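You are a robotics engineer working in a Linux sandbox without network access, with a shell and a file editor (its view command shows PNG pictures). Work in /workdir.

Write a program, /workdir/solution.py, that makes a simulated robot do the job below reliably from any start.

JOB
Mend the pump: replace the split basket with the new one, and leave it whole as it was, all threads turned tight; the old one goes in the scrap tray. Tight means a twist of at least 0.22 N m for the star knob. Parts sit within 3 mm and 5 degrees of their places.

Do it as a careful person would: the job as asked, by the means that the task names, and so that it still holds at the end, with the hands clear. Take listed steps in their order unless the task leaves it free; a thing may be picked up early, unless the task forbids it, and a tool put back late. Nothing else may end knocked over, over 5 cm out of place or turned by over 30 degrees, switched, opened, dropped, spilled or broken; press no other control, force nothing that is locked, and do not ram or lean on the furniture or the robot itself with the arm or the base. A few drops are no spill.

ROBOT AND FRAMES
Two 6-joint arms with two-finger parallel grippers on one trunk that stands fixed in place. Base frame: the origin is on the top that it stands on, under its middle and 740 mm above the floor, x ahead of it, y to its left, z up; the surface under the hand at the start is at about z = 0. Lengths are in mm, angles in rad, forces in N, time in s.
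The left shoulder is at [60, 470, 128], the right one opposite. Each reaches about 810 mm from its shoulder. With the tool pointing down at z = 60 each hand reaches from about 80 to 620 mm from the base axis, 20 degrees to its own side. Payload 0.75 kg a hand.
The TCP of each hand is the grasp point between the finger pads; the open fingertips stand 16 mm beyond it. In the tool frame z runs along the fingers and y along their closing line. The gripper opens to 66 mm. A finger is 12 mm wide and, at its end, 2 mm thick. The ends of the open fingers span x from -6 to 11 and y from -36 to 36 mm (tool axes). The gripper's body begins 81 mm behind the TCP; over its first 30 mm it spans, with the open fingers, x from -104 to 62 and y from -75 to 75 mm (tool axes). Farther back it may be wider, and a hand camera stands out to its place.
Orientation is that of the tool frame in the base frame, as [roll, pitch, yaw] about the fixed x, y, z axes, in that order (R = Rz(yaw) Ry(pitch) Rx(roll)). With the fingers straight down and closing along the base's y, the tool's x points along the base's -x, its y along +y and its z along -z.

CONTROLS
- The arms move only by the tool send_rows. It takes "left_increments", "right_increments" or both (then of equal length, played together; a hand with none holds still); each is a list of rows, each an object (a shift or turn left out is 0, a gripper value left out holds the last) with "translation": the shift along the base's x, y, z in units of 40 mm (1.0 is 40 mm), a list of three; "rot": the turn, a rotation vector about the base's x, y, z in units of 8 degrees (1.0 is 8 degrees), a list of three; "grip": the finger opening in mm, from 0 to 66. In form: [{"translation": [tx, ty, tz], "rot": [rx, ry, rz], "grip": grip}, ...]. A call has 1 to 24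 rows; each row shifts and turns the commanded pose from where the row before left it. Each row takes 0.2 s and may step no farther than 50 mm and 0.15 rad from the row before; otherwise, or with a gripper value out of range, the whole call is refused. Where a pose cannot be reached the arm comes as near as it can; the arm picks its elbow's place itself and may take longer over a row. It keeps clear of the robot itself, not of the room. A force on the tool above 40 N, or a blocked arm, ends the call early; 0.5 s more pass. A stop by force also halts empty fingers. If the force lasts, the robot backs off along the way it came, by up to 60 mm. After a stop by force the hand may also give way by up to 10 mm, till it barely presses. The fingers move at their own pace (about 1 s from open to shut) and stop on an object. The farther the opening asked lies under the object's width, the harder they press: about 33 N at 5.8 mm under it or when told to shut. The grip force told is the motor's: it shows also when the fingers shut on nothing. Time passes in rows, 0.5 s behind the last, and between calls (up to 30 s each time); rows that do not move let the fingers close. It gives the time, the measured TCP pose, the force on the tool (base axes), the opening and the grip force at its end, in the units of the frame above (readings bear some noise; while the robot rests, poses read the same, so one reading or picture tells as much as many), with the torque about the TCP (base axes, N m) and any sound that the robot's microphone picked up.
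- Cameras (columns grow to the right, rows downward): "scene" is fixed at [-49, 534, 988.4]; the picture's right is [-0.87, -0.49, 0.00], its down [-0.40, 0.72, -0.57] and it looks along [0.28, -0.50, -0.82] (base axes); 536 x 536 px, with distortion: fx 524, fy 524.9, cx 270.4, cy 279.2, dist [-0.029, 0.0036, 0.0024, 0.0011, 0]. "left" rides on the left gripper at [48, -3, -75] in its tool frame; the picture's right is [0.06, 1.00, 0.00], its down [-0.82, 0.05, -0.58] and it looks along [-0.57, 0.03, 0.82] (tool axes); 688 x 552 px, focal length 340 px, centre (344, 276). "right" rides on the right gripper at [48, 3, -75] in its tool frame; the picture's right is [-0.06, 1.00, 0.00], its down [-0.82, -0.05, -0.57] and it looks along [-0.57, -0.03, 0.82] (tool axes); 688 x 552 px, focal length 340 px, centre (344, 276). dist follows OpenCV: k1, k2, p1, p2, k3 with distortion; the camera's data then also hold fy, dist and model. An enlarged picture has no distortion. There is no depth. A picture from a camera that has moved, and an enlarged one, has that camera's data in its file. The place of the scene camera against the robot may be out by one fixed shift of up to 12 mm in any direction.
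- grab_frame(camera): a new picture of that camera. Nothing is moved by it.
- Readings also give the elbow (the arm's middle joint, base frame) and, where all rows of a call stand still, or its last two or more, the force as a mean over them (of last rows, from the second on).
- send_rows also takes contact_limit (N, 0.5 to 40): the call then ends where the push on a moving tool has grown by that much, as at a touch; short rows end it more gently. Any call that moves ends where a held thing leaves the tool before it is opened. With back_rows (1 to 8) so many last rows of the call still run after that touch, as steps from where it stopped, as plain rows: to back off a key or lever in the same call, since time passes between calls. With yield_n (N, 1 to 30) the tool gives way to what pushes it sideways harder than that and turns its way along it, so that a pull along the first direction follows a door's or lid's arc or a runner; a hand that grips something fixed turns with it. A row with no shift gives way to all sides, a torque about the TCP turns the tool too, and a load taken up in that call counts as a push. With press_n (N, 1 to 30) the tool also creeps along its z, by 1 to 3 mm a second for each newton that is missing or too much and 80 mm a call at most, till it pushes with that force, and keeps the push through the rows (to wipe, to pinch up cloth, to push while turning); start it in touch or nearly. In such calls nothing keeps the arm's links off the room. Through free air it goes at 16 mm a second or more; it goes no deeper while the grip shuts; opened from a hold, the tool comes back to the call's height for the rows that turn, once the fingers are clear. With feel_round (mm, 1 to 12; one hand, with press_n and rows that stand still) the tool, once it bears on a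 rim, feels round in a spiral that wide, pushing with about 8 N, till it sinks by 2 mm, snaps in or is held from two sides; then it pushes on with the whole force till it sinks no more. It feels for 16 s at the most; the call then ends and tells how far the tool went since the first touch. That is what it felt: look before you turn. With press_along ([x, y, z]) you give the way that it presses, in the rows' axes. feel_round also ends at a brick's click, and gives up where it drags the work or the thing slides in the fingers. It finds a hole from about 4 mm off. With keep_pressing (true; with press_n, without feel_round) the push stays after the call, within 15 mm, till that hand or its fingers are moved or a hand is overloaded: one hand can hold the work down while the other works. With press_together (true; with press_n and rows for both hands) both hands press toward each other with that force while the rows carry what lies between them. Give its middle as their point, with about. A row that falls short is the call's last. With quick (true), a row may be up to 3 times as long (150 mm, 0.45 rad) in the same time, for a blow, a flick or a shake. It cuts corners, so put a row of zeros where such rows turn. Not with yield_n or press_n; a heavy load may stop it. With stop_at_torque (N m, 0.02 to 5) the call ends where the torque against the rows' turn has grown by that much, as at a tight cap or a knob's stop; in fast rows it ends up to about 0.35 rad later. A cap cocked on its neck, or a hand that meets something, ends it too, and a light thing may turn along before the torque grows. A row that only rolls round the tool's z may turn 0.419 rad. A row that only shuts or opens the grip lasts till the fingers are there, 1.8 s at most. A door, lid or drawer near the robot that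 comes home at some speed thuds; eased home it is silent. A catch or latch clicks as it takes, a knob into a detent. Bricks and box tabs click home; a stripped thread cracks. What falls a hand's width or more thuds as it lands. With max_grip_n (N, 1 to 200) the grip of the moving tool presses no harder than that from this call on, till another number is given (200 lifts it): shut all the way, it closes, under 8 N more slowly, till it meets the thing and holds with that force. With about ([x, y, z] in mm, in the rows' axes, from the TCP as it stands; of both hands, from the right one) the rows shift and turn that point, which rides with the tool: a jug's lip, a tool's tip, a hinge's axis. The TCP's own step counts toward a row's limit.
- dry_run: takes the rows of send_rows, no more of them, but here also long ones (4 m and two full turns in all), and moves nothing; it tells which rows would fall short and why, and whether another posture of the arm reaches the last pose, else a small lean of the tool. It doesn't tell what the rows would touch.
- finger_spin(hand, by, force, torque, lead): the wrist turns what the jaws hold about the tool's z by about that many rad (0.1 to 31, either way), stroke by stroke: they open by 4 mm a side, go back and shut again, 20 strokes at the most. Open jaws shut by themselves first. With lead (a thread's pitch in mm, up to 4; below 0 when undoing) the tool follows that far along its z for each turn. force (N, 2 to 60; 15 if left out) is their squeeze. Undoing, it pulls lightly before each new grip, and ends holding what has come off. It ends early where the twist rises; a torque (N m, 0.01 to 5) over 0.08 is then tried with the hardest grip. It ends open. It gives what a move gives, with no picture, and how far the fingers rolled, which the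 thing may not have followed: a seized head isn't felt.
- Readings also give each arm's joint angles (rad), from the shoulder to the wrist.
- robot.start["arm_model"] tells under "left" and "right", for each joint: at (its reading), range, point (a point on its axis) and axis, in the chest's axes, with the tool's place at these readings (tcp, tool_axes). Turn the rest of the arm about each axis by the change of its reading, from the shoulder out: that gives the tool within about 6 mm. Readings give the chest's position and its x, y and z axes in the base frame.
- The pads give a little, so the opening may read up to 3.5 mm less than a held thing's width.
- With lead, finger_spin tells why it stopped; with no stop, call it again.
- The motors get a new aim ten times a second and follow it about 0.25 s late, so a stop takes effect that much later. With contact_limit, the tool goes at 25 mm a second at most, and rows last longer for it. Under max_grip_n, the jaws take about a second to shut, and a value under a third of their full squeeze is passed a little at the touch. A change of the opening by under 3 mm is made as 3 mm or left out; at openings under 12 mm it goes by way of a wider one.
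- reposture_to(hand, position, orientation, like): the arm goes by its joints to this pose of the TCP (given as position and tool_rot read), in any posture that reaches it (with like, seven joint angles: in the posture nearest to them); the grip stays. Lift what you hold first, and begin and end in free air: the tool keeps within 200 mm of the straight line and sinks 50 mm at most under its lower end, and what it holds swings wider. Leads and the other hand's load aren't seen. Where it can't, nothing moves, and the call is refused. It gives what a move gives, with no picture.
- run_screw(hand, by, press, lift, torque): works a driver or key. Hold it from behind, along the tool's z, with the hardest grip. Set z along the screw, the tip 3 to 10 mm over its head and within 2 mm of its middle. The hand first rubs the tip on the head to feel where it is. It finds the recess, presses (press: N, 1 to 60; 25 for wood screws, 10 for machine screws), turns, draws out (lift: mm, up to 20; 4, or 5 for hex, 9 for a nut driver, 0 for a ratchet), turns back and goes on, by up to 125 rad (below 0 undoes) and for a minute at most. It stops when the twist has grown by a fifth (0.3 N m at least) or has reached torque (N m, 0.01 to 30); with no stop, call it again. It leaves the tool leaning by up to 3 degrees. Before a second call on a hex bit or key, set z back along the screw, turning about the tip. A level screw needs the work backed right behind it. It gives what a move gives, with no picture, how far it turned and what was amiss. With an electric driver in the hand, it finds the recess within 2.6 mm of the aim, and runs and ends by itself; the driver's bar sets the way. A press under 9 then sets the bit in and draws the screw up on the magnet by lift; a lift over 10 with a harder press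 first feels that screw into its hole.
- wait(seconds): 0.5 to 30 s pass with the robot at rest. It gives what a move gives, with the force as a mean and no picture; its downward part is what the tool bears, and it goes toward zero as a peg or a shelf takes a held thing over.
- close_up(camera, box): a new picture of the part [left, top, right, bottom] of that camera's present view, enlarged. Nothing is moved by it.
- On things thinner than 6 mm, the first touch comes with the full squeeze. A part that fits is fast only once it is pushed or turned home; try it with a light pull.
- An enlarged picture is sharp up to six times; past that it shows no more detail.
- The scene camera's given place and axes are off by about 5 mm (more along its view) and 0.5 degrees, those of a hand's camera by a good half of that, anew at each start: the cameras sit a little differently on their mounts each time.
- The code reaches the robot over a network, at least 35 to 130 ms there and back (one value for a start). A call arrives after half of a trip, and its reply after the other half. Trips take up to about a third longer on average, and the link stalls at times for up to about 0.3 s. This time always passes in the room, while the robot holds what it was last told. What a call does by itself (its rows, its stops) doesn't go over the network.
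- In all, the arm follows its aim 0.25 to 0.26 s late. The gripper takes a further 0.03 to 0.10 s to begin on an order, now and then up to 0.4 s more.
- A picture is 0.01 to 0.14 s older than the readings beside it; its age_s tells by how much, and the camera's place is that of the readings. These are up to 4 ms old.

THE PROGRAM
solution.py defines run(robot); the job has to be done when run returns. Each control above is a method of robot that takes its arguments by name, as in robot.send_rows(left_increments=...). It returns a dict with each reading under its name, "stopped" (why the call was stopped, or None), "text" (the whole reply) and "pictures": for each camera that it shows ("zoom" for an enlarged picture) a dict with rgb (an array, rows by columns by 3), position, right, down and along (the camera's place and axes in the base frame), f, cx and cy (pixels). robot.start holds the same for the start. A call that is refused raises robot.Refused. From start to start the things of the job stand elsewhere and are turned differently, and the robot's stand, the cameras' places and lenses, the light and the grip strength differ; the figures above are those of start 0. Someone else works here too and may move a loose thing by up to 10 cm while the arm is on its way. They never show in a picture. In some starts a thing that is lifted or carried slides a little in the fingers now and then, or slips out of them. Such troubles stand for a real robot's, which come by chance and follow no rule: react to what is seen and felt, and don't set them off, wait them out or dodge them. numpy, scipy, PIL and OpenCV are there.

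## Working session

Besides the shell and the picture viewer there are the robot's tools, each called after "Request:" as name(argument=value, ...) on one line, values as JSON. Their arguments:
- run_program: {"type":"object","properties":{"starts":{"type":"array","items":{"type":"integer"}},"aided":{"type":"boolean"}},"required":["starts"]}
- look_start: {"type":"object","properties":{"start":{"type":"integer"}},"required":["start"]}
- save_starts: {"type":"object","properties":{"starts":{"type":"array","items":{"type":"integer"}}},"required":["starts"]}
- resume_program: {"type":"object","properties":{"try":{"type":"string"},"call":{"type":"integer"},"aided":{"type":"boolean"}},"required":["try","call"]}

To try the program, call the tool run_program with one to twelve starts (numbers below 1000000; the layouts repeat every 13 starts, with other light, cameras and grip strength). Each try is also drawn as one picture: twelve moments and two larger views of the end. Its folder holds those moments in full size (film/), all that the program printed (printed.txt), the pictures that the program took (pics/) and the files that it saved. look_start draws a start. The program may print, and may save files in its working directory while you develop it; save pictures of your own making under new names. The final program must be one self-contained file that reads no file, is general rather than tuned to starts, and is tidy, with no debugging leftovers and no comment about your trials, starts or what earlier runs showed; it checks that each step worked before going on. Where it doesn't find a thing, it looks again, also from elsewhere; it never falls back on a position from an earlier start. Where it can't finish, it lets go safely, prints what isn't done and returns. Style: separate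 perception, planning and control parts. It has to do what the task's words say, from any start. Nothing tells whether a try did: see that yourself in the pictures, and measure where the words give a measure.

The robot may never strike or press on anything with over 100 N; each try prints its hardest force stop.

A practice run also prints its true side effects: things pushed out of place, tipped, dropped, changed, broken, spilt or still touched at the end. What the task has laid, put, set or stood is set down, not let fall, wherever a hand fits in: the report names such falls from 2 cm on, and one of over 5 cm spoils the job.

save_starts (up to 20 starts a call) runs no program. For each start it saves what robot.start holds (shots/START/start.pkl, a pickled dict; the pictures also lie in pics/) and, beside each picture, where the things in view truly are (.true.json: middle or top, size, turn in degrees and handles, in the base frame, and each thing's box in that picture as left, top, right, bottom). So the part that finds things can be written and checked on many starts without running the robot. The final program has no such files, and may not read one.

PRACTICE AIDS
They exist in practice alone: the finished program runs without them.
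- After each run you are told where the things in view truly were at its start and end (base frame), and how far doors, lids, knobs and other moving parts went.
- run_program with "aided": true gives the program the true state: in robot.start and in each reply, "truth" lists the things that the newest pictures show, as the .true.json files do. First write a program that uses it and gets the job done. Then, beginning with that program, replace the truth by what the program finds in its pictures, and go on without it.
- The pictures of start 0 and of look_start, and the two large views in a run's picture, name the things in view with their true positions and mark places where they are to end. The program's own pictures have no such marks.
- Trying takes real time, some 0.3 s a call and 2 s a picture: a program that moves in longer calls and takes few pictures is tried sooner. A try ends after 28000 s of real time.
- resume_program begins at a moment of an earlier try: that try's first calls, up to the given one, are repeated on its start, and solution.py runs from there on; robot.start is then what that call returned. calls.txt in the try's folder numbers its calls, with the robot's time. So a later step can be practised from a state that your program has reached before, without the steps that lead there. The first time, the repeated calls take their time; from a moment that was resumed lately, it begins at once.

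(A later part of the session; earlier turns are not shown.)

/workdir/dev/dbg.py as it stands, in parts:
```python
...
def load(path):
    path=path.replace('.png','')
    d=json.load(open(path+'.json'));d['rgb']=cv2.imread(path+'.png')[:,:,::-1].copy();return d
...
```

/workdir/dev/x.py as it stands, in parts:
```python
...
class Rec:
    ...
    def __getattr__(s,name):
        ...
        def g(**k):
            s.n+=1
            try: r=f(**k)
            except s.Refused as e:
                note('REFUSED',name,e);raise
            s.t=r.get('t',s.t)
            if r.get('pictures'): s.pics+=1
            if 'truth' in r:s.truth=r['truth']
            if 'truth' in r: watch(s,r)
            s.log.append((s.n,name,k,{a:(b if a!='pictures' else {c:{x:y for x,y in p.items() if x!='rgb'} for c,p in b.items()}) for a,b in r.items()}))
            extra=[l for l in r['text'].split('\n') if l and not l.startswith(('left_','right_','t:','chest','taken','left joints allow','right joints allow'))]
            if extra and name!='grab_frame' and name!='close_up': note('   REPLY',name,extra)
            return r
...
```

```bash
cd /workdir; sed -i "s/'left joints allow','right joints allow')/'left joints allow','right joints allow','hardest press','stops so far')/" dev/x.py; cat > /tmp/sl.py <<'E'
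import pickle,sys,numpy as np
np.set_printoptions(precision=2,suppress=True,linewidth=200)
run,side=sys.argv[1:3];rng=[tuple(map(int,a.split('-'))) for a in sys.argv[3:]]
L=pickle.load(open(f'/workdir/runs/{run}/log.pkl','rb'))
for n,name,k,r in L:
    if any(lo<=n<=hi for lo,hi in rng) and name!='grab_frame':
        s=side
        print(n,name[:6],len(k.get(s+'_increments',[])),r.get('t'),r.get(s+'_position'),'elbow',r.get(s+'_elbow'),np.array(r.get(s+'_joint angles'))[[0,1,3,4,5,6]],r.get(s+'_gripper_width'),(r.get('stopped') or '')[:50])
E
python3 /tmp/sl.py 027_start63 right 1-35 214-229 257-271 297-308; ls shots/11 shots/24; cat shots/11/pics/*scene*.true.json | head -c 1500
```

```text
1 repost 0 0.9 [300.6, -470.0, 326.6] elbow [17.0, -470.0, 431.0] [ 0.   -0.34  1.58 -0.    1.9  -0.  ] 65.9 
2 send_r 0 3.2 [300.7, -470.0, 326.6] elbow [17.0, -470.0, 431.0] [ 0.   -0.34  1.58 -0.    1.9  -0.  ] 65.9 
4 send_r 0 5.5 [300.7, -470.0, 326.6] elbow [17.0, -470.0, 431.0] [ 0.   -0.34  1.58 -0.    1.9  -0.  ] 65.9 
5 repost 0 6.3 [300.7, -470.0, 326.7] elbow [17.0, -470.0, 431.0] [ 0.   -0.34  1.58 -0.    1.9  -0.  ] 65.9 
6 send_r 7 8.2 [284.5, -388.6, 346.2] elbow [7.1, -488.9, 429.1] [ 0.35 -0.38  1.55  0.    1.88 -0.  ] 65.9 
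8 send_r 7 10.5 [301.7, -470.1, 343.3] elbow [7.8, -470.1, 428.9] [ 0.   -0.37  1.55 -0.    1.88  0.  ] 65.9 
10 send_r 0 15.7 [301.4, -470.1, 343.4] elbow [7.1, -469.9, 429.0] [ 0.   -0.37  1.55 -0.    1.88  0.  ] 65.9 
12 send_r 0 19.9 [301.2, -470.2, 343.6] elbow [7.1, -469.9, 429.0] [ 0.   -0.37  1.55 -0.    1.88  0.  ] 65.9 
13 send_r 21 24.8 [260.7, 1.9, 345.7] elbow [112.9, -344.9, 401.8] [ 1.17  0.26  0.91  0.    1.44 -0.01] 65.9 
15 send_r 21 30.1 [299.8, -468.8, 346.2] elbow [5.9, -471.0, 429.0] [ 0.02 -0.37  1.55 -0.02  1.88 -0.  ] 65.9 
18 send_r 0 36.0 [299.9, -468.6, 346.1] elbow [5.9, -471.0, 429.0] [ 0.02 -0.37  1.55 -0.02  1.88 -0.  ] 65.9 
20 send_r 0 41.5 [300.0, -468.5, 346.0] elbow [5.9, -471.0, 429.0] [ 0.02 -0.37  1.55 -0.02  1.88 -0.  ] 65.9 
22 send_r 21 46.8 [-4.2, -235.7, 328.1] elbow [71.1, -508.7, 430.9] [ 1.85 -0.33  1.57 -0.01  1.9  -0.01] 65.9 
24 send_r 21 52.0 [300.1, -466.2, 343.5] elbow [4.9, -471.9, 428.8] [ 0.03 -0.38  1.56 -0.02  1.87  0.01] 65.9 
25 send_r 0 54.9 [300.0, -466.2, 343.2] elbow [4.9, -471.9, 428.8] [ 0.03 -0.38  1.56 -0.02  1.87  0.01] 65.9 
28 send_r 0 59.2 [299.8, -466.1, 342.8] elbow [4.9, -471.9, 428.8] [ 0.03 -0.38  1.56 -0.02  1.87  0.01] 65.9 
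31 send_r 11 63.2 [230.1, -297.0, 341.3] elbow [24.1, -507.2, 430.1] [ 0.81 -0.36  1.56 -0.02  1.87 -0.  ] 65.9 
34 send_r 11 67.1 [299.4, -466.2, 341.5] elbow [6.0, -472.0, 429.0] [ 0.03 -0.38  1.57 -0.02  1.87  0.01] 65.9 
215 send_r 0 434.5 [299.5, -466.4, 342.2] elbow [5.9, -471.1, 429.1] [ 0.03 -0.37  1.56 -0.02  1.88  0.01] 65.9 
216 send_r 21 437.8 [130.3, -321.1, 274.6] elbow [-20.9, -638.8, 370.0] [ 1.13 -0.85  2.11  0.    1.55 -0.03] 65.9 stopped in row 13 (right hand): the arm was blocke
217 repost 0 438.8 [130.7, -321.2, 274.6] elbow [-20.0, -639.0, 369.8] [ 1.13 -0.85  2.11  0.    1.55 -0.03] 65.9 
218 send_r 10 441.3 [10.6, -238.3, 307.2] elbow [71.2, -520.0, 430.2] [ 1.79 -0.36  1.67 -0.02  1.84 -0.02] 65.9 
220 send_r 8 443.3 [25.2, -305.1, 251.5] elbow [95.0, -645.1, 376.9] [ 1.77 -0.82  2.16  0.01  1.52 -0.02] 65.9 stopped in row 5 (right hand): the arm was blocked
221 repost 0 444.2 [25.8, -304.9, 252.7] elbow [95.0, -645.1, 376.9] [ 1.77 -0.82  2.16  0.01  1.52 -0.03] 65.9 
222 send_r 6 445.2 [25.4, -305.4, 240.5] elbow [95.0, -645.0, 376.0] [ 1.77 -0.82  2.2   0.01  1.5  -0.02] 65.9 stopped in row 3 (right hand): the arm was blocked
223 repost 0 446.1 [25.4, -305.2, 241.4] elbow [93.9, -645.0, 376.1] [ 1.76 -0.82  2.2   0.01  1.5  -0.03] 65.9 
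224 send_r 20 450.7 [300.9, -467.8, 340.8] elbow [6.0, -470.9, 428.9] [ 0.02 -0.37  1.56 -0.02  1.87  0.  ] 65.9 
226 send_r 21 456.1 [-0.9, -234.9, 322.2] elbow [70.9, -509.0, 431.1] [ 1.84 -0.33  1.59 -0.02  1.89 -0.02] 65.9 
228 send_r 21 461.3 [300.8, -466.5, 340.8] elbow [5.9, -472.0, 429.1] [ 0.03 -0.37  1.57 -0.02  1.87  0.  ] 65.9 
229 send_r 0 465.2 [300.8, -466.6, 341.1] elbow [5.9, -471.0, 428.8] [ 0.03 -0.37  1.56 -0.02  1.87  0.  ] 65.9 
257 send_r 0 516.8 [300.7, -466.9, 341.9] elbow [5.9, -471.0, 428.8] [ 0.03 -0.37  1.56 -0.02  1.87  0.  ] 65.9 
258 send_r 0 520.1 [300.7, -467.0, 341.9] elbow [5.9, -471.0, 428.8] [ 0.03 -0.37  1.56 -0.02  1.87  0.  ] 65.9 
259 send_r 21 523.5 [131.8, -320.6, 272.0] elbow [-21.2, -638.8, 370.1] [ 1.12 -0.85  2.12  0.    1.53 -0.04] 65.9 stopped in row 13 (right hand): the arm was blocke
260 repost 0 524.4 [132.1, -320.7, 272.1] elbow [-21.2, -638.8, 370.1] [ 1.12 -0.85  2.12 -0.    1.53 -0.04] 65.9 
261 send_r 10 526.9 [9.9, -237.7, 306.3] elbow [71.0, -518.9, 429.9] [ 1.8  -0.36  1.68 -0.02  1.84 -0.02] 65.9 
263 send_r 8 528.9 [26.2, -304.9, 254.7] elbow [95.2, -645.1, 377.1] [ 1.77 -0.82  2.15  0.01  1.53 -0.04] 65.9 stopped in row 5 (right hand): the arm was blocked
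264 repost 0 529.8 [26.0, -304.1, 257.2] elbow [95.2, -645.1, 377.1] [ 1.77 -0.82  2.15  0.    1.53 -0.04] 65.9 
265 send_r 6 530.7 [25.1, -305.4, 243.9] elbow [95.1, -645.1, 376.1] [ 1.77 -0.82  2.19  0.01  1.51 -0.04] 65.9 stopped in row 3 (right hand): the arm was blocked
266 repost 0 531.7 [24.9, -305.5, 245.1] elbow [95.1, -645.1, 376.1] [ 1.77 -0.82  2.18  0.01  1.51 -0.04] 65.9 
267 send_r 20 536.2 [301.2, -467.1, 340.2] elbow [7.0, -471.0, 429.0] [ 0.03 -0.37  1.57 -0.02  1.87  0.  ] 65.9 
269 send_r 21 541.5 [-1.1, -234.8, 322.0] elbow [71.0, -509.1, 431.0] [ 1.84 -0.33  1.59 -0.02  1.89 -0.02] 65.9 
271 send_r 13 545.0 [187.5, -57.7, 320.4] elbow [100.0, -339.1, 400.9] [ 1.28  0.27  0.9  -0.02  1.88 -0.01] 65.9 
298 send_r 10 587.6 [21.1, -291.1, 213.9] elbow [96.0, -645.0, 375.9] [ 1.77 -0.82  2.3   0.01  1.34  0.11] 25.0 stopped in row 7 (right hand): the arm was blocked
299 repost 0 588.5 [21.5, -290.0, 216.0] elbow [96.0, -645.0, 375.9] [ 1.77 -0.82  2.29  0.01  1.34  0.11] 25.0 
300 send_r 7 590.4 [8.5, -238.2, 307.2] elbow [71.9, -519.9, 430.0] [ 1.8  -0.36  1.68 -0.01  1.84 -0.02] 25.0 
302 send_r 8 592.3 [25.8, -301.8, 258.4] elbow [97.0, -645.1, 376.9] [ 1.78 -0.82  2.15 -0.01  1.52 -0.03] 25.0 stopped in row 5 (right hand): the arm was blocked
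303 repost 0 593.2 [25.4, -301.7, 258.7] elbow [97.0, -644.0, 377.1] [ 1.78 -0.82  2.14 -0.01  1.52 -0.04] 25.0 
304 send_r 6 595.2 [24.4, -292.6, 247.4] elbow [93.3, -638.0, 381.0] [ 1.76 -0.79  2.17  0.01  1.47 -0.04] 25.0 stopped in row 2 (right hand): the arm was blocked
305 repost 0 596.2 [24.3, -292.4, 247.4] elbow [93.1, -638.0, 382.1] [ 1.76 -0.79  2.17  0.01  1.47 -0.04] 25.0 
306 send_r 20 600.7 [302.0, -467.5, 341.4] elbow [7.0, -471.0, 429.0] [ 0.02 -0.37  1.56 -0.01  1.87  0.  ] 25.0 
308 send_r 20 605.7 [16.6, -215.6, 226.8] elbow [67.2, -510.0, 431.1] [ 1.75 -0.33  1.92 -0.01  1.56 -0.02] 25.0 
shots/11:
pics
start.pkl

shots/24:
pics
start.pkl
{"time_s": 0.0, "things": [{"name": "pool pump", "centre": [250.0, 153.0, 117.0], "size": [324.0, 192.0, 233.0], "yaw": 135.0, "tilt": 0, "foot_top_z": [0.0, 233.0], "box": [263, 273, 342, 373]}, {"name": "new basket", "centre": [-44.0, 135.0, 64.0], "size": [102.0, 102.0, 127.0], "yaw": -27.0, "tilt": 0, "foot_top_z": [0.0, 127.0], "box": [204, 264, 238, 308]}, {"name": "strainer lid", "centre": [302.0, 102.0, 184.0], "size": [132.0, 132.0, 51.0], "yaw": 135.0, "tilt": 0, "foot_top_z": [158.0, 209.0], "box": [276, 302, 330, 332]}, {"name": "clamp bar", "centre": [302.0, 102.0, 216.0], "size": [200.0, 26.0, 14.0], "yaw": -135.0, "tilt": 0, "foot_top_z": [209.0, 223.0], "box": [261, 290, 347, 302]}, {"name": "star knob", "centre": [361.0, 161.0, 237.0], "size": [40.0, 40.0, 29.0], "yaw": 135.0, "tilt": 0, "foot_top_z": [223.0, 252.0], "box": [331, 279, 348, 296]}, {"name": "star knob", "centre": [243.0, 42.0, 237.0], "size": [40.0, 40.0, 29.0], "yaw": 135.0, "tilt": 0, "foot_top_z": [223.0, 252.0], "box": [260, 280, 276, 297]}, {"name": "split basket", "centre": [302.0, 102.0, 117.0], "size": [102.0, 102.0, 127.0], "yaw":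 135.0, "tilt": 0, "foot_top_z": [53.0, 180.0], "box": [284, 305, 320, 324]}, {"name": "scrap tray", "top": [0.0, -185.0, 4.0], "size": [154.0, 154.0], "yaw": 90.0}]}
```

View /workdir/runs/027_start63/film.png

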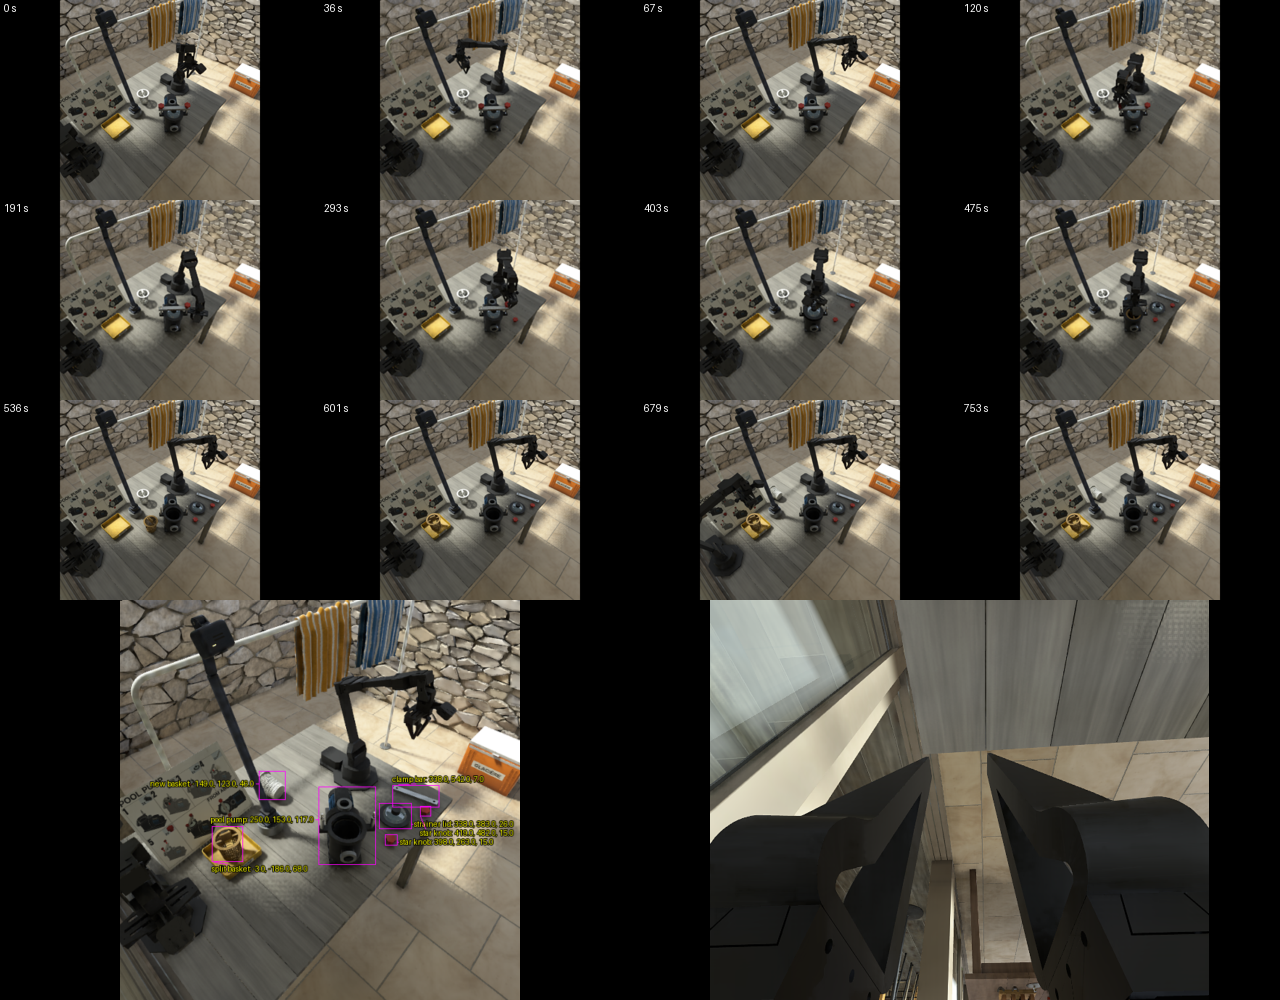

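```bash
cd /workdir; cat > /tmp/el.py <<'E'
import pickle,glob,numpy as np
for f in sorted(glob.glob('/workdir/runs/02[57]_start*/log.pkl')):
    try: L=pickle.load(open(f,'rb'))
    except Exception as e: print(f,e);continue
    o=f[14:25]+' L%2d'%(int(f.split('start')[1].split('/')[0])%13)
    for s in('left','right'):
        E=np.array([r[s+'_elbow'] for n,_,k,r in L if s+'_elbow' in r]);P=np.array([r[s+'_position'] for n,_,k,r in L if s+'_elbow' in r])
        o+=' | %s elbow xmin %4d ymax %3d hand ymax %3d xmin %4d xmax %3d'%(s[0],E[:,0].min(),abs(E[:,1]).max(),abs(P[:,1]).max(),P[:,0].min(),P[:,0].max())
    print(o)
E
python3 /tmp/el.py; awk '$1>=38 && $1<=133' runs/027_start58/notes.txt | grep -v "match\|-> *\[\|pump true" | cut -c1-170 | tail -62
```

```text
025_start26 L 0 | l elbow xmin    4 ymax 508 hand ymax 501 xmin  106 xmax 435 | r elbow xmin  -24 ymax 521 hand ymax 475 xmin  228 xmax 510
025_start27 L 1 | l elbow xmin   -1 ymax 507 hand ymax 470 xmin   14 xmax 485 | r elbow xmin    2 ymax 506 hand ymax 477 xmin   26 xmax 388
025_start28 L 2 | l elbow xmin    6 ymax 508 hand ymax 471 xmin  176 xmax 417 | r elbow xmin  -29 ymax 509 hand ymax 546 xmin   -5 xmax 614
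025_start29 L 3 | l elbow xmin    5 ymax 507 hand ymax 470 xmin  183 xmax 377 | r elbow xmin    2 ymax 507 hand ymax 476 xmin  180 xmax 383
025_start30 L 4 | l elbow xmin    1 ymax 511 hand ymax 477 xmin  204 xmax 400 | r elbow xmin    1 ymax 508 hand ymax 537 xmin   54 xmax 597
025_start31 L 5 | l elbow xmin    5 ymax 506 hand ymax 477 xmin  166 xmax 403 | r elbow xmin    1 ymax 507 hand ymax 518 xmin   90 xmax 577
025_start32 L 6 | l elbow xmin   -8 ymax 514 hand ymax 472 xmin  223 xmax 395 | r elbow xmin  -17 ymax 510 hand ymax 476 xmin   98 xmax 462
025_start33 L 7 | l elbow xmin    2 ymax 507 hand ymax 477 xmin  153 xmax 403 | r elbow xmin    0 ymax 545 hand ymax 471 xmin   52 xmax 629
025_start34 L 8 | l elbow xmin    4 ymax 490 hand ymax 470 xmin  178 xmax 496 | r elbow xmin   -4 ymax 521 hand ymax 471 xmin   78 xmax 301
025_start35 L 9 | l elbow xmin    3 ymax 647 hand ymax 506 xmin   23 xmax 425 | r elbow xmin    5 ymax 505 hand ymax 474 xmin  161 xmax 403
025_start36 L10 | l elbow xmin    6 ymax 505 hand ymax 469 xmin  178 xmax 401 | r elbow xmin  -15 ymax 508 hand ymax 488 xmin  127 xmax 541
025_start38 L12 | l elbow xmin  -44 ymax 509 hand ymax 578 xmin   41 xmax 421 | r elbow xmin    0 ymax 510 hand ymax 472 xmin   33 xmax 378
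027_start52 L 0 | l elbow xmin    4 ymax 508 hand ymax 474 xmin  113 xmax 352 | r elbow xmin  -15 ymax 507 hand ymax 474 xmin  221 xmax 478
027_start53 L 1 | l elbow xmin    1 ymax 507 hand ymax 469 xmin   13 xmax 483 | r elbow xmin    1 ymax 505 hand ymax 477 xmin   24 xmax 386
027_start54 L 2 | l elbow xmin    3 ymax 509 hand ymax 473 xmin  186 xmax 403 | r elbow xmin  -70 ymax 549 hand ymax 469 xmin  109 xmax 518
027_start55 L 3 | l elbow xmin    4 ymax 510 hand ymax 470 xmin  185 xmax 434 | r elbow xmin    1 ymax 509 hand ymax 476 xmin  122 xmax 622
027_start56 L 4 | l elbow xmin   -1 ymax 513 hand ymax 477 xmin  206 xmax 400 | r elbow xmin   -1 ymax 531 hand ymax 503 xmin  -22 xmax 557
027_start57 L 5 | l elbow xmin    6 ymax 507 hand ymax 477 xmin  166 xmax 403 | r elbow xmin  -15 ymax 509 hand ymax 518 xmin   96 xmax 620
027_start58 L 6 | l elbow xmin   -9 ymax 511 hand ymax 470 xmin  223 xmax 412 | r elbow xmin    3 ymax 511 hand ymax 474 xmin  101 xmax 408
027_start59 L 7 | l elbow xmin    3 ymax 507 hand ymax 479 xmin  158 xmax 399 | r elbow xmin   -2 ymax 528 hand ymax 471 xmin   54 xmax 547
027_start60 L 8 | l elbow xmin    0 ymax 533 hand ymax 470 xmin   26 xmax 349 | r elbow xmin  -13 ymax 518 hand ymax 473 xmin   69 xmax 450
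027_start61 L 9 | l elbow xmin  -43 ymax 530 hand ymax 504 xmin  101 xmax 417 | r elbow xmin    3 ymax 506 hand ymax 474 xmin  166 xmax 405
027_start62 L10 | l elbow xmin    2 ymax 508 hand ymax 470 xmin  178 xmax 399 | r elbow xmin  -13 ymax 508 hand ymax 542 xmin  127 xmax 482
027_start63 L11 | l elbow xmin    2 ymax 521 hand ymax 543 xmin -110 xmax 421 | r elbow xmin  -21 ymax 645 hand ymax 541 xmin  -93 xmax 365
  50      settled p [352.5 -21.8 246.8] [ 0.7  0.7 -1.9  0.   0.4  0.1] F [0.3, 1.9, 0.2] tw -0.01 w 55.9 0.1
  51      stroke -0.79 -> 1.57 False z223.3 p [351.8 -21.6 245.6] [-2.   2.1 -3.4 -0.8  0.2  0. ] F [-5.0, -4.1, -5.6] tw 0.03 w 38.0 17.7
  54      settled p [352.1 -21.9 248.6] [ 0.3  0.5 -0.4  0.1  0.3  0.1] F [3.3, 6.0, 3.5] tw -0.03 w 55.9 0.1
  55      stroke -0.79 -> 1.57 False z223.6 p [351.9 -22.7 247.4] [-1.9  1.  -2.  -0.4  0.3  0. ] F [-4.2, -2.4, -6.0] tw 0.01 w 38.6 8.4
  57      settled p [351.5 -22.3 249.2] [-0.3  0.1 -0.2  0.1  0.  -0. ] F [2.6, 5.3, 3.3] tw 0.03 w 55.6 0.0
  58      stroke -0.79 -> 1.57 False z223.9 p [352.5 -24.  247.6] [-1.3 -0.3 -2.1 -0.5  0.4  0. ] F [-5.0, -3.2, -3.0] tw 0.01 w 38.4 6.0
  60      settled p [351.7 -22.9 248.4] [-0.1 -0.5 -1.2 -0.2  0.1 -0. ] F [-0.7, -0.7, -1.0] tw 0.01 w 55.2 0.0
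  61      stroke -0.79 -> 1.57 False z224.3 p [352.4 -23.8 248.3] [-1.4 -0.1 -1.7 -0.3 -0.1 -0. ] F [-4.5, -3.3, -3.1] tw 0.00 w 38.2 7.6
  63      settled p [351.6 -22.2 251.5] [-0.2  0.2  1.6 -0.1 -0.3 -0. ] F [0.8, 1.5, -0.6] tw -0.01 w 55.2 0.2
  64      stroke -0.79 -> 1.57 False z224.6 p [352.  -23.  250.3] [-1.8  0.8  0.   0.2  0.1 -0. ] F [-4.7, -1.9, -4.5] tw 0.02 w 38.1 8.5
  66       fit part 0.65/84 [-0.5 -0.1  0.4  0.  -0.  -6.3] pic 22
  66      star knob believed [353.  -22.1 238.   88.1   0. ] true [([182.0, -38.0, 237.0], -85.0, 0), ([349.0, -22.0, 239.0], 90.0, 0)]
  67      settled p [350.6 -22.9 250.2] [-0.7 -0.4 -0.1  0.   0.1  0.2] F [-2.0, -5.1, -2.7] tw -0.05 w 55.1 0.1
  68      stroke -0.79 -> 1.57 False z224.9 p [352.  -23.  251.2] [-1.3  0.9  0.6 -0.1  0.2  0. ] F [-6.0, -4.2, -3.9] tw -0.01 w 38.1 8.3
  70      settled p [351.5 -21.2 249.3] [ 0.2  1.3 -1.3  0.3  0.3  0.2] F [0.4, 0.9, -0.2] tw -0.03 w 55.1 0.0
  71      stroke -0.79 -> 1.57 False z225.2 p [351.9 -22.5 248.4] [-1.4  1.4 -2.5 -0.5  0.1  0. ] F [3.7, 4.9, 7.2] tw 0.05 w 38.1 7.9
  72      settled p [352.  -21.7 252.9] [ 0.7  0.8  2.   0.3  0.4 -0. ] F [-2.8, -5.4, -3.5] tw -0.03 w 55.1 0.1
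  73      stroke -0.79 -> 1.57 False z225.5 p [352.  -22.4 252.1] [-1.4  1.4  0.9 -0.6  0.4  0. ] F [-3.0, -0.6, -2.4] tw 0.03 w 38.1 8.2
  75      settled p [350.5 -22.2 249.6] [-0.8  0.3 -1.6  0.1 -0.   0.2] F [2.5, 4.6, 2.0] tw 0.01 w 55.1 0.0
  76      stroke -0.79 -> 1.57 False z225.8 p [352.3 -24.1 249. ] [-1.  -0.3 -2.5 -0.3  0.2  0. ] F [-0.2, 2.1, -0.1] tw -0.05 w 38.1 8.3
  77      settled p [350.8 -21.7 253. ] [-0.5  0.8  1.5  0.3  0.2 -0. ] F [0.2, 0.9, 1.9] tw 0.02 w 55.1 0.1
  78      stroke -0.79 -> 1.58 False z226.1 p [352.  -23.  252.3] [-1.4  0.8  0.5 -0.6  0.3  0. ] F [-2.0, 0.9, 0.2] tw 0.01 w 38.1 8.7
  81      settled p [351.9 -21.4 252.1] [ 0.6  1.1  0.2  0.1 -0.  -0. ] F [-0.1, -0.9, -1.8] tw 0.03 w 55.1 0.1
  82      stroke -0.79 -> 1.57 False z226.4 p [351.8 -21.9 251.3] [-1.6  1.9 -0.8 -0.3  0.3  0. ] F [2.1, 4.9, 1.8] tw -0.04 w 38.1 8.5
  84       fit part 0.66/87 [-0.3 -0.1  0.5  0.  -0.  -1.5] pic 23
  84      star knob believed [352.7 -22.2 239.9 -92.7   0. ] true [([182.0, -38.0, 237.0], -85.0, 0), ([349.0, -22.0, 241.0], -91.0, 0)]
  86      settled p [351.  -22.2 251.6] [-0.   0.4 -0.5 -0.3 -0.  -0.2] F [-2.3, -4.3, -3.3] tw -0.01 w 55.1 0.1
  87      stroke -0.79 -> 1.58 False z226.8 p [352.1 -23.3 251. ] [-1.   0.7 -1.4 -0.5 -0.   0. ] F [-5.3, -4.2, -5.8] tw -0.02 w 38.1 8.0
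  89      settled p [351.9 -22.  253.2] [ 0.9  0.6  0.7  0.1 -0.1 -0.1] F [1.0, 3.9, 1.5] tw 0.01 w 55.1 0.0
  90      stroke -0.79 -> 1.58 False z227.1 p [351.9 -22.  254.1] [-1.2  1.9  1.3 -0.1  0.2  0. ] F [-5.2, -3.2, -1.2] tw 0.02 w 38.1 7.7
  93      settled p [351.2 -22.8 254.5] [ 0.2 -0.2  1.8 -0.1 -0.  -0.2] F [-2.9, -5.2, -3.4] tw -0.03 w 55.1 0.0
  94      stroke -0.79 -> 1.58 False z227.4 p [352.2 -23.3 253.3] [-0.9  0.7  0.3 -0.3  0.1  0. ] F [-5.6, -5.7, -5.4] tw 0.01 w 38.1 8.1
  96      settled p [351.5 -22.8 252.3] [ 0.5 -0.2 -0.7 -0.  -0.  -0.1] F [3.9, 5.6, 3.2] tw -0.00 w 55.1 0.1
  97      stroke -0.79 -> 1.58 False z227.7 p [352.1 -23.5 251.6] [-1.   0.5 -1.8 -0.5  0.1  0. ] F [-5.2, -4.0, -2.2] tw -0.03 w 38.1 9.1
 101      settled p [351.5 -22.1 253.7] [ 0.5  0.5  0.3  0.1  0.2 -0. ] F [-3.0, -5.5, -4.1] tw 0.03 w 55.1 0.1
 102      stroke -0.79 -> 1.57 False z228.0 p [352.1 -22.7 252.9] [-1.   1.3 -0.8 -0.5  0.3  0. ] F [-5.6, -4.1, -4.7] tw -0.00 w 38.1 8.5
 104      settled p [350.7 -22.6 253.9] [-0.3 -0.   0.1  0.  -0.  -0. ] F [-0.1, 0.3, -0.3] tw 0.02 w 55.1 0.0
 105      stroke -0.79 -> 1.57 False z228.3 p [352.3 -24.  253. ] [-0.8 -0.  -1.1 -0.2  0.1  0. ] F [-4.0, -3.2, -2.2] tw 0.01 w 38.1 8.5
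 107       fit part 0.68/88 [ 0.1  0.1  0.6  0.  -0.  -2.1] pic 24
 107      star knob believed [352.9 -22.1 241.8  86.1   0. ] true [([182.0, -38.0, 237.0], -85.0, 0), ([349.0, -22.0, 243.0], 88.0, 0)]
 108      settled p [351.7 -21.8 253.5] [ 0.6  0.6 -0.5  0.2  0.2  0.2] F [-1.2, -1.7, -1.2] tw -0.01 w 55.1 0.0
 109      stroke -0.79 -> 1.56 False z228.6 p [352.3 -22.9 252.7] [-0.9  0.9 -1.6 -0.4  0.4  0. ] F [-2.6, 0.1, 0.7] tw -0.02 w 38.1 8.3
 113      settled p [351.  -21.6 251.8] [-0.1  0.8 -2.5 -0.4  0.3  0.1] F [0.2, 0.4, 0.4] tw -0.00 w 55.1 0.0
 114      stroke -0.79 -> 1.56 False z228.9 p [352.2 -23.4 250.7] [-1.   0.4 -3.9 -0.4 -0.2 -0. ] F [2.2, 5.9, 0.1] tw -0.02 w 38.0 7.3
 115      settled p [351.3 -22.1 254. ] [ 0.2  0.3 -0.7 -0.   0.3 -0.1] F [-3.2, -4.7, -3.2] tw -0.00 w 56.0 0.0
 116      stroke -0.79 -> 1.57 False z229.3 p [352.3 -22.6 251.8] [-0.9  1.2 -3.1 -0.6  0.4  0. ] F [-2.9, -1.2, 0.7] tw -0.02 w 38.1 7.7
 118      settled p [351.9 -21.4 252.6] [ 0.8  1.  -2.3 -0.  -0.1 -0.1] F [0.8, 2.1, 0.3] tw -0.01 w 55.1 0.1
 119      stroke -0.79 -> 1.57 False z229.6 p [352.  -23.5 252.1] [-1.2  0.3 -3.2 -0.3  0.   0. ] F [-1.2, -0.3, -0.3] tw -0.04 w 38.1 8.1
 121      settled p [350.8 -23.2 253.7] [-0.4 -0.7 -1.6 -0.1  0.4  0.1] F [-1.0, -2.2, -2.4] tw 0.03 w 55.1 0.0
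 122      stroke -0.79 -> 1.57 False z229.9 p [352.7 -24.3 252.7] [-0.5 -0.5 -2.9 -0.6  0.3  0. ] F [0.4, 2.6, 0.9] tw 0.02 w 38.1 8.7
 123      settled p [351.3 -21.2 253.8] [ 0.2  1.2 -1.7  0.5  0.6  0.1] F [2.6, 5.5, 3.2] tw -0.03 w 55.1 0.1
 124      stroke -0.79 -> 1.57 False z230.2 p [352.3 -23.3 251.2] [-0.9  0.5 -4.7 -1.1  0.7  0. ] F [-1.5, -0.7, -3.7] tw 0.04 w 38.0 8.6
 126      settled p [350.8 -22.8 256.6] [-0.4 -0.3  0.7  0.   0.   0.1] F [-1.5, -2.4, -2.9] tw -0.01 w 56.0 0.1
 127      stroke -0.79 -> 1.57 False z230.5 p [355.1 -25.4 259.1] [ 1.9 -1.6  2.9 -0.1 -0.2 -0. ] F [1.8, 2.0, 1.5] tw 0.01 w 38.1 8.5
 128          REPLY send_rows ['heard: thud']
 129       fit part 0.30/88 [ 2.1  1.9  3.2  0.   0.  -6.4] pic 25
 129       !! Mishap look the star knob is not where it was
 129   # EMPTY HAND
 131   # TRACK star knob
 131    # find pump
 132     swept right 1 p [240.9 -86.9 365. ] [-0.6 -1.1 -0.2  0.1 -0.2 -0.1] F [-1.4, -0.8, -1.8] tw 0.00 w 55.1 0.0
 133    pump [270.3 -29.1   0.  -86.3   0. ] true [([265.0, -30.0, 184.0], -85.0, 0)] [([272.0, -103.0, 117.0], -85.0, 0)]
```

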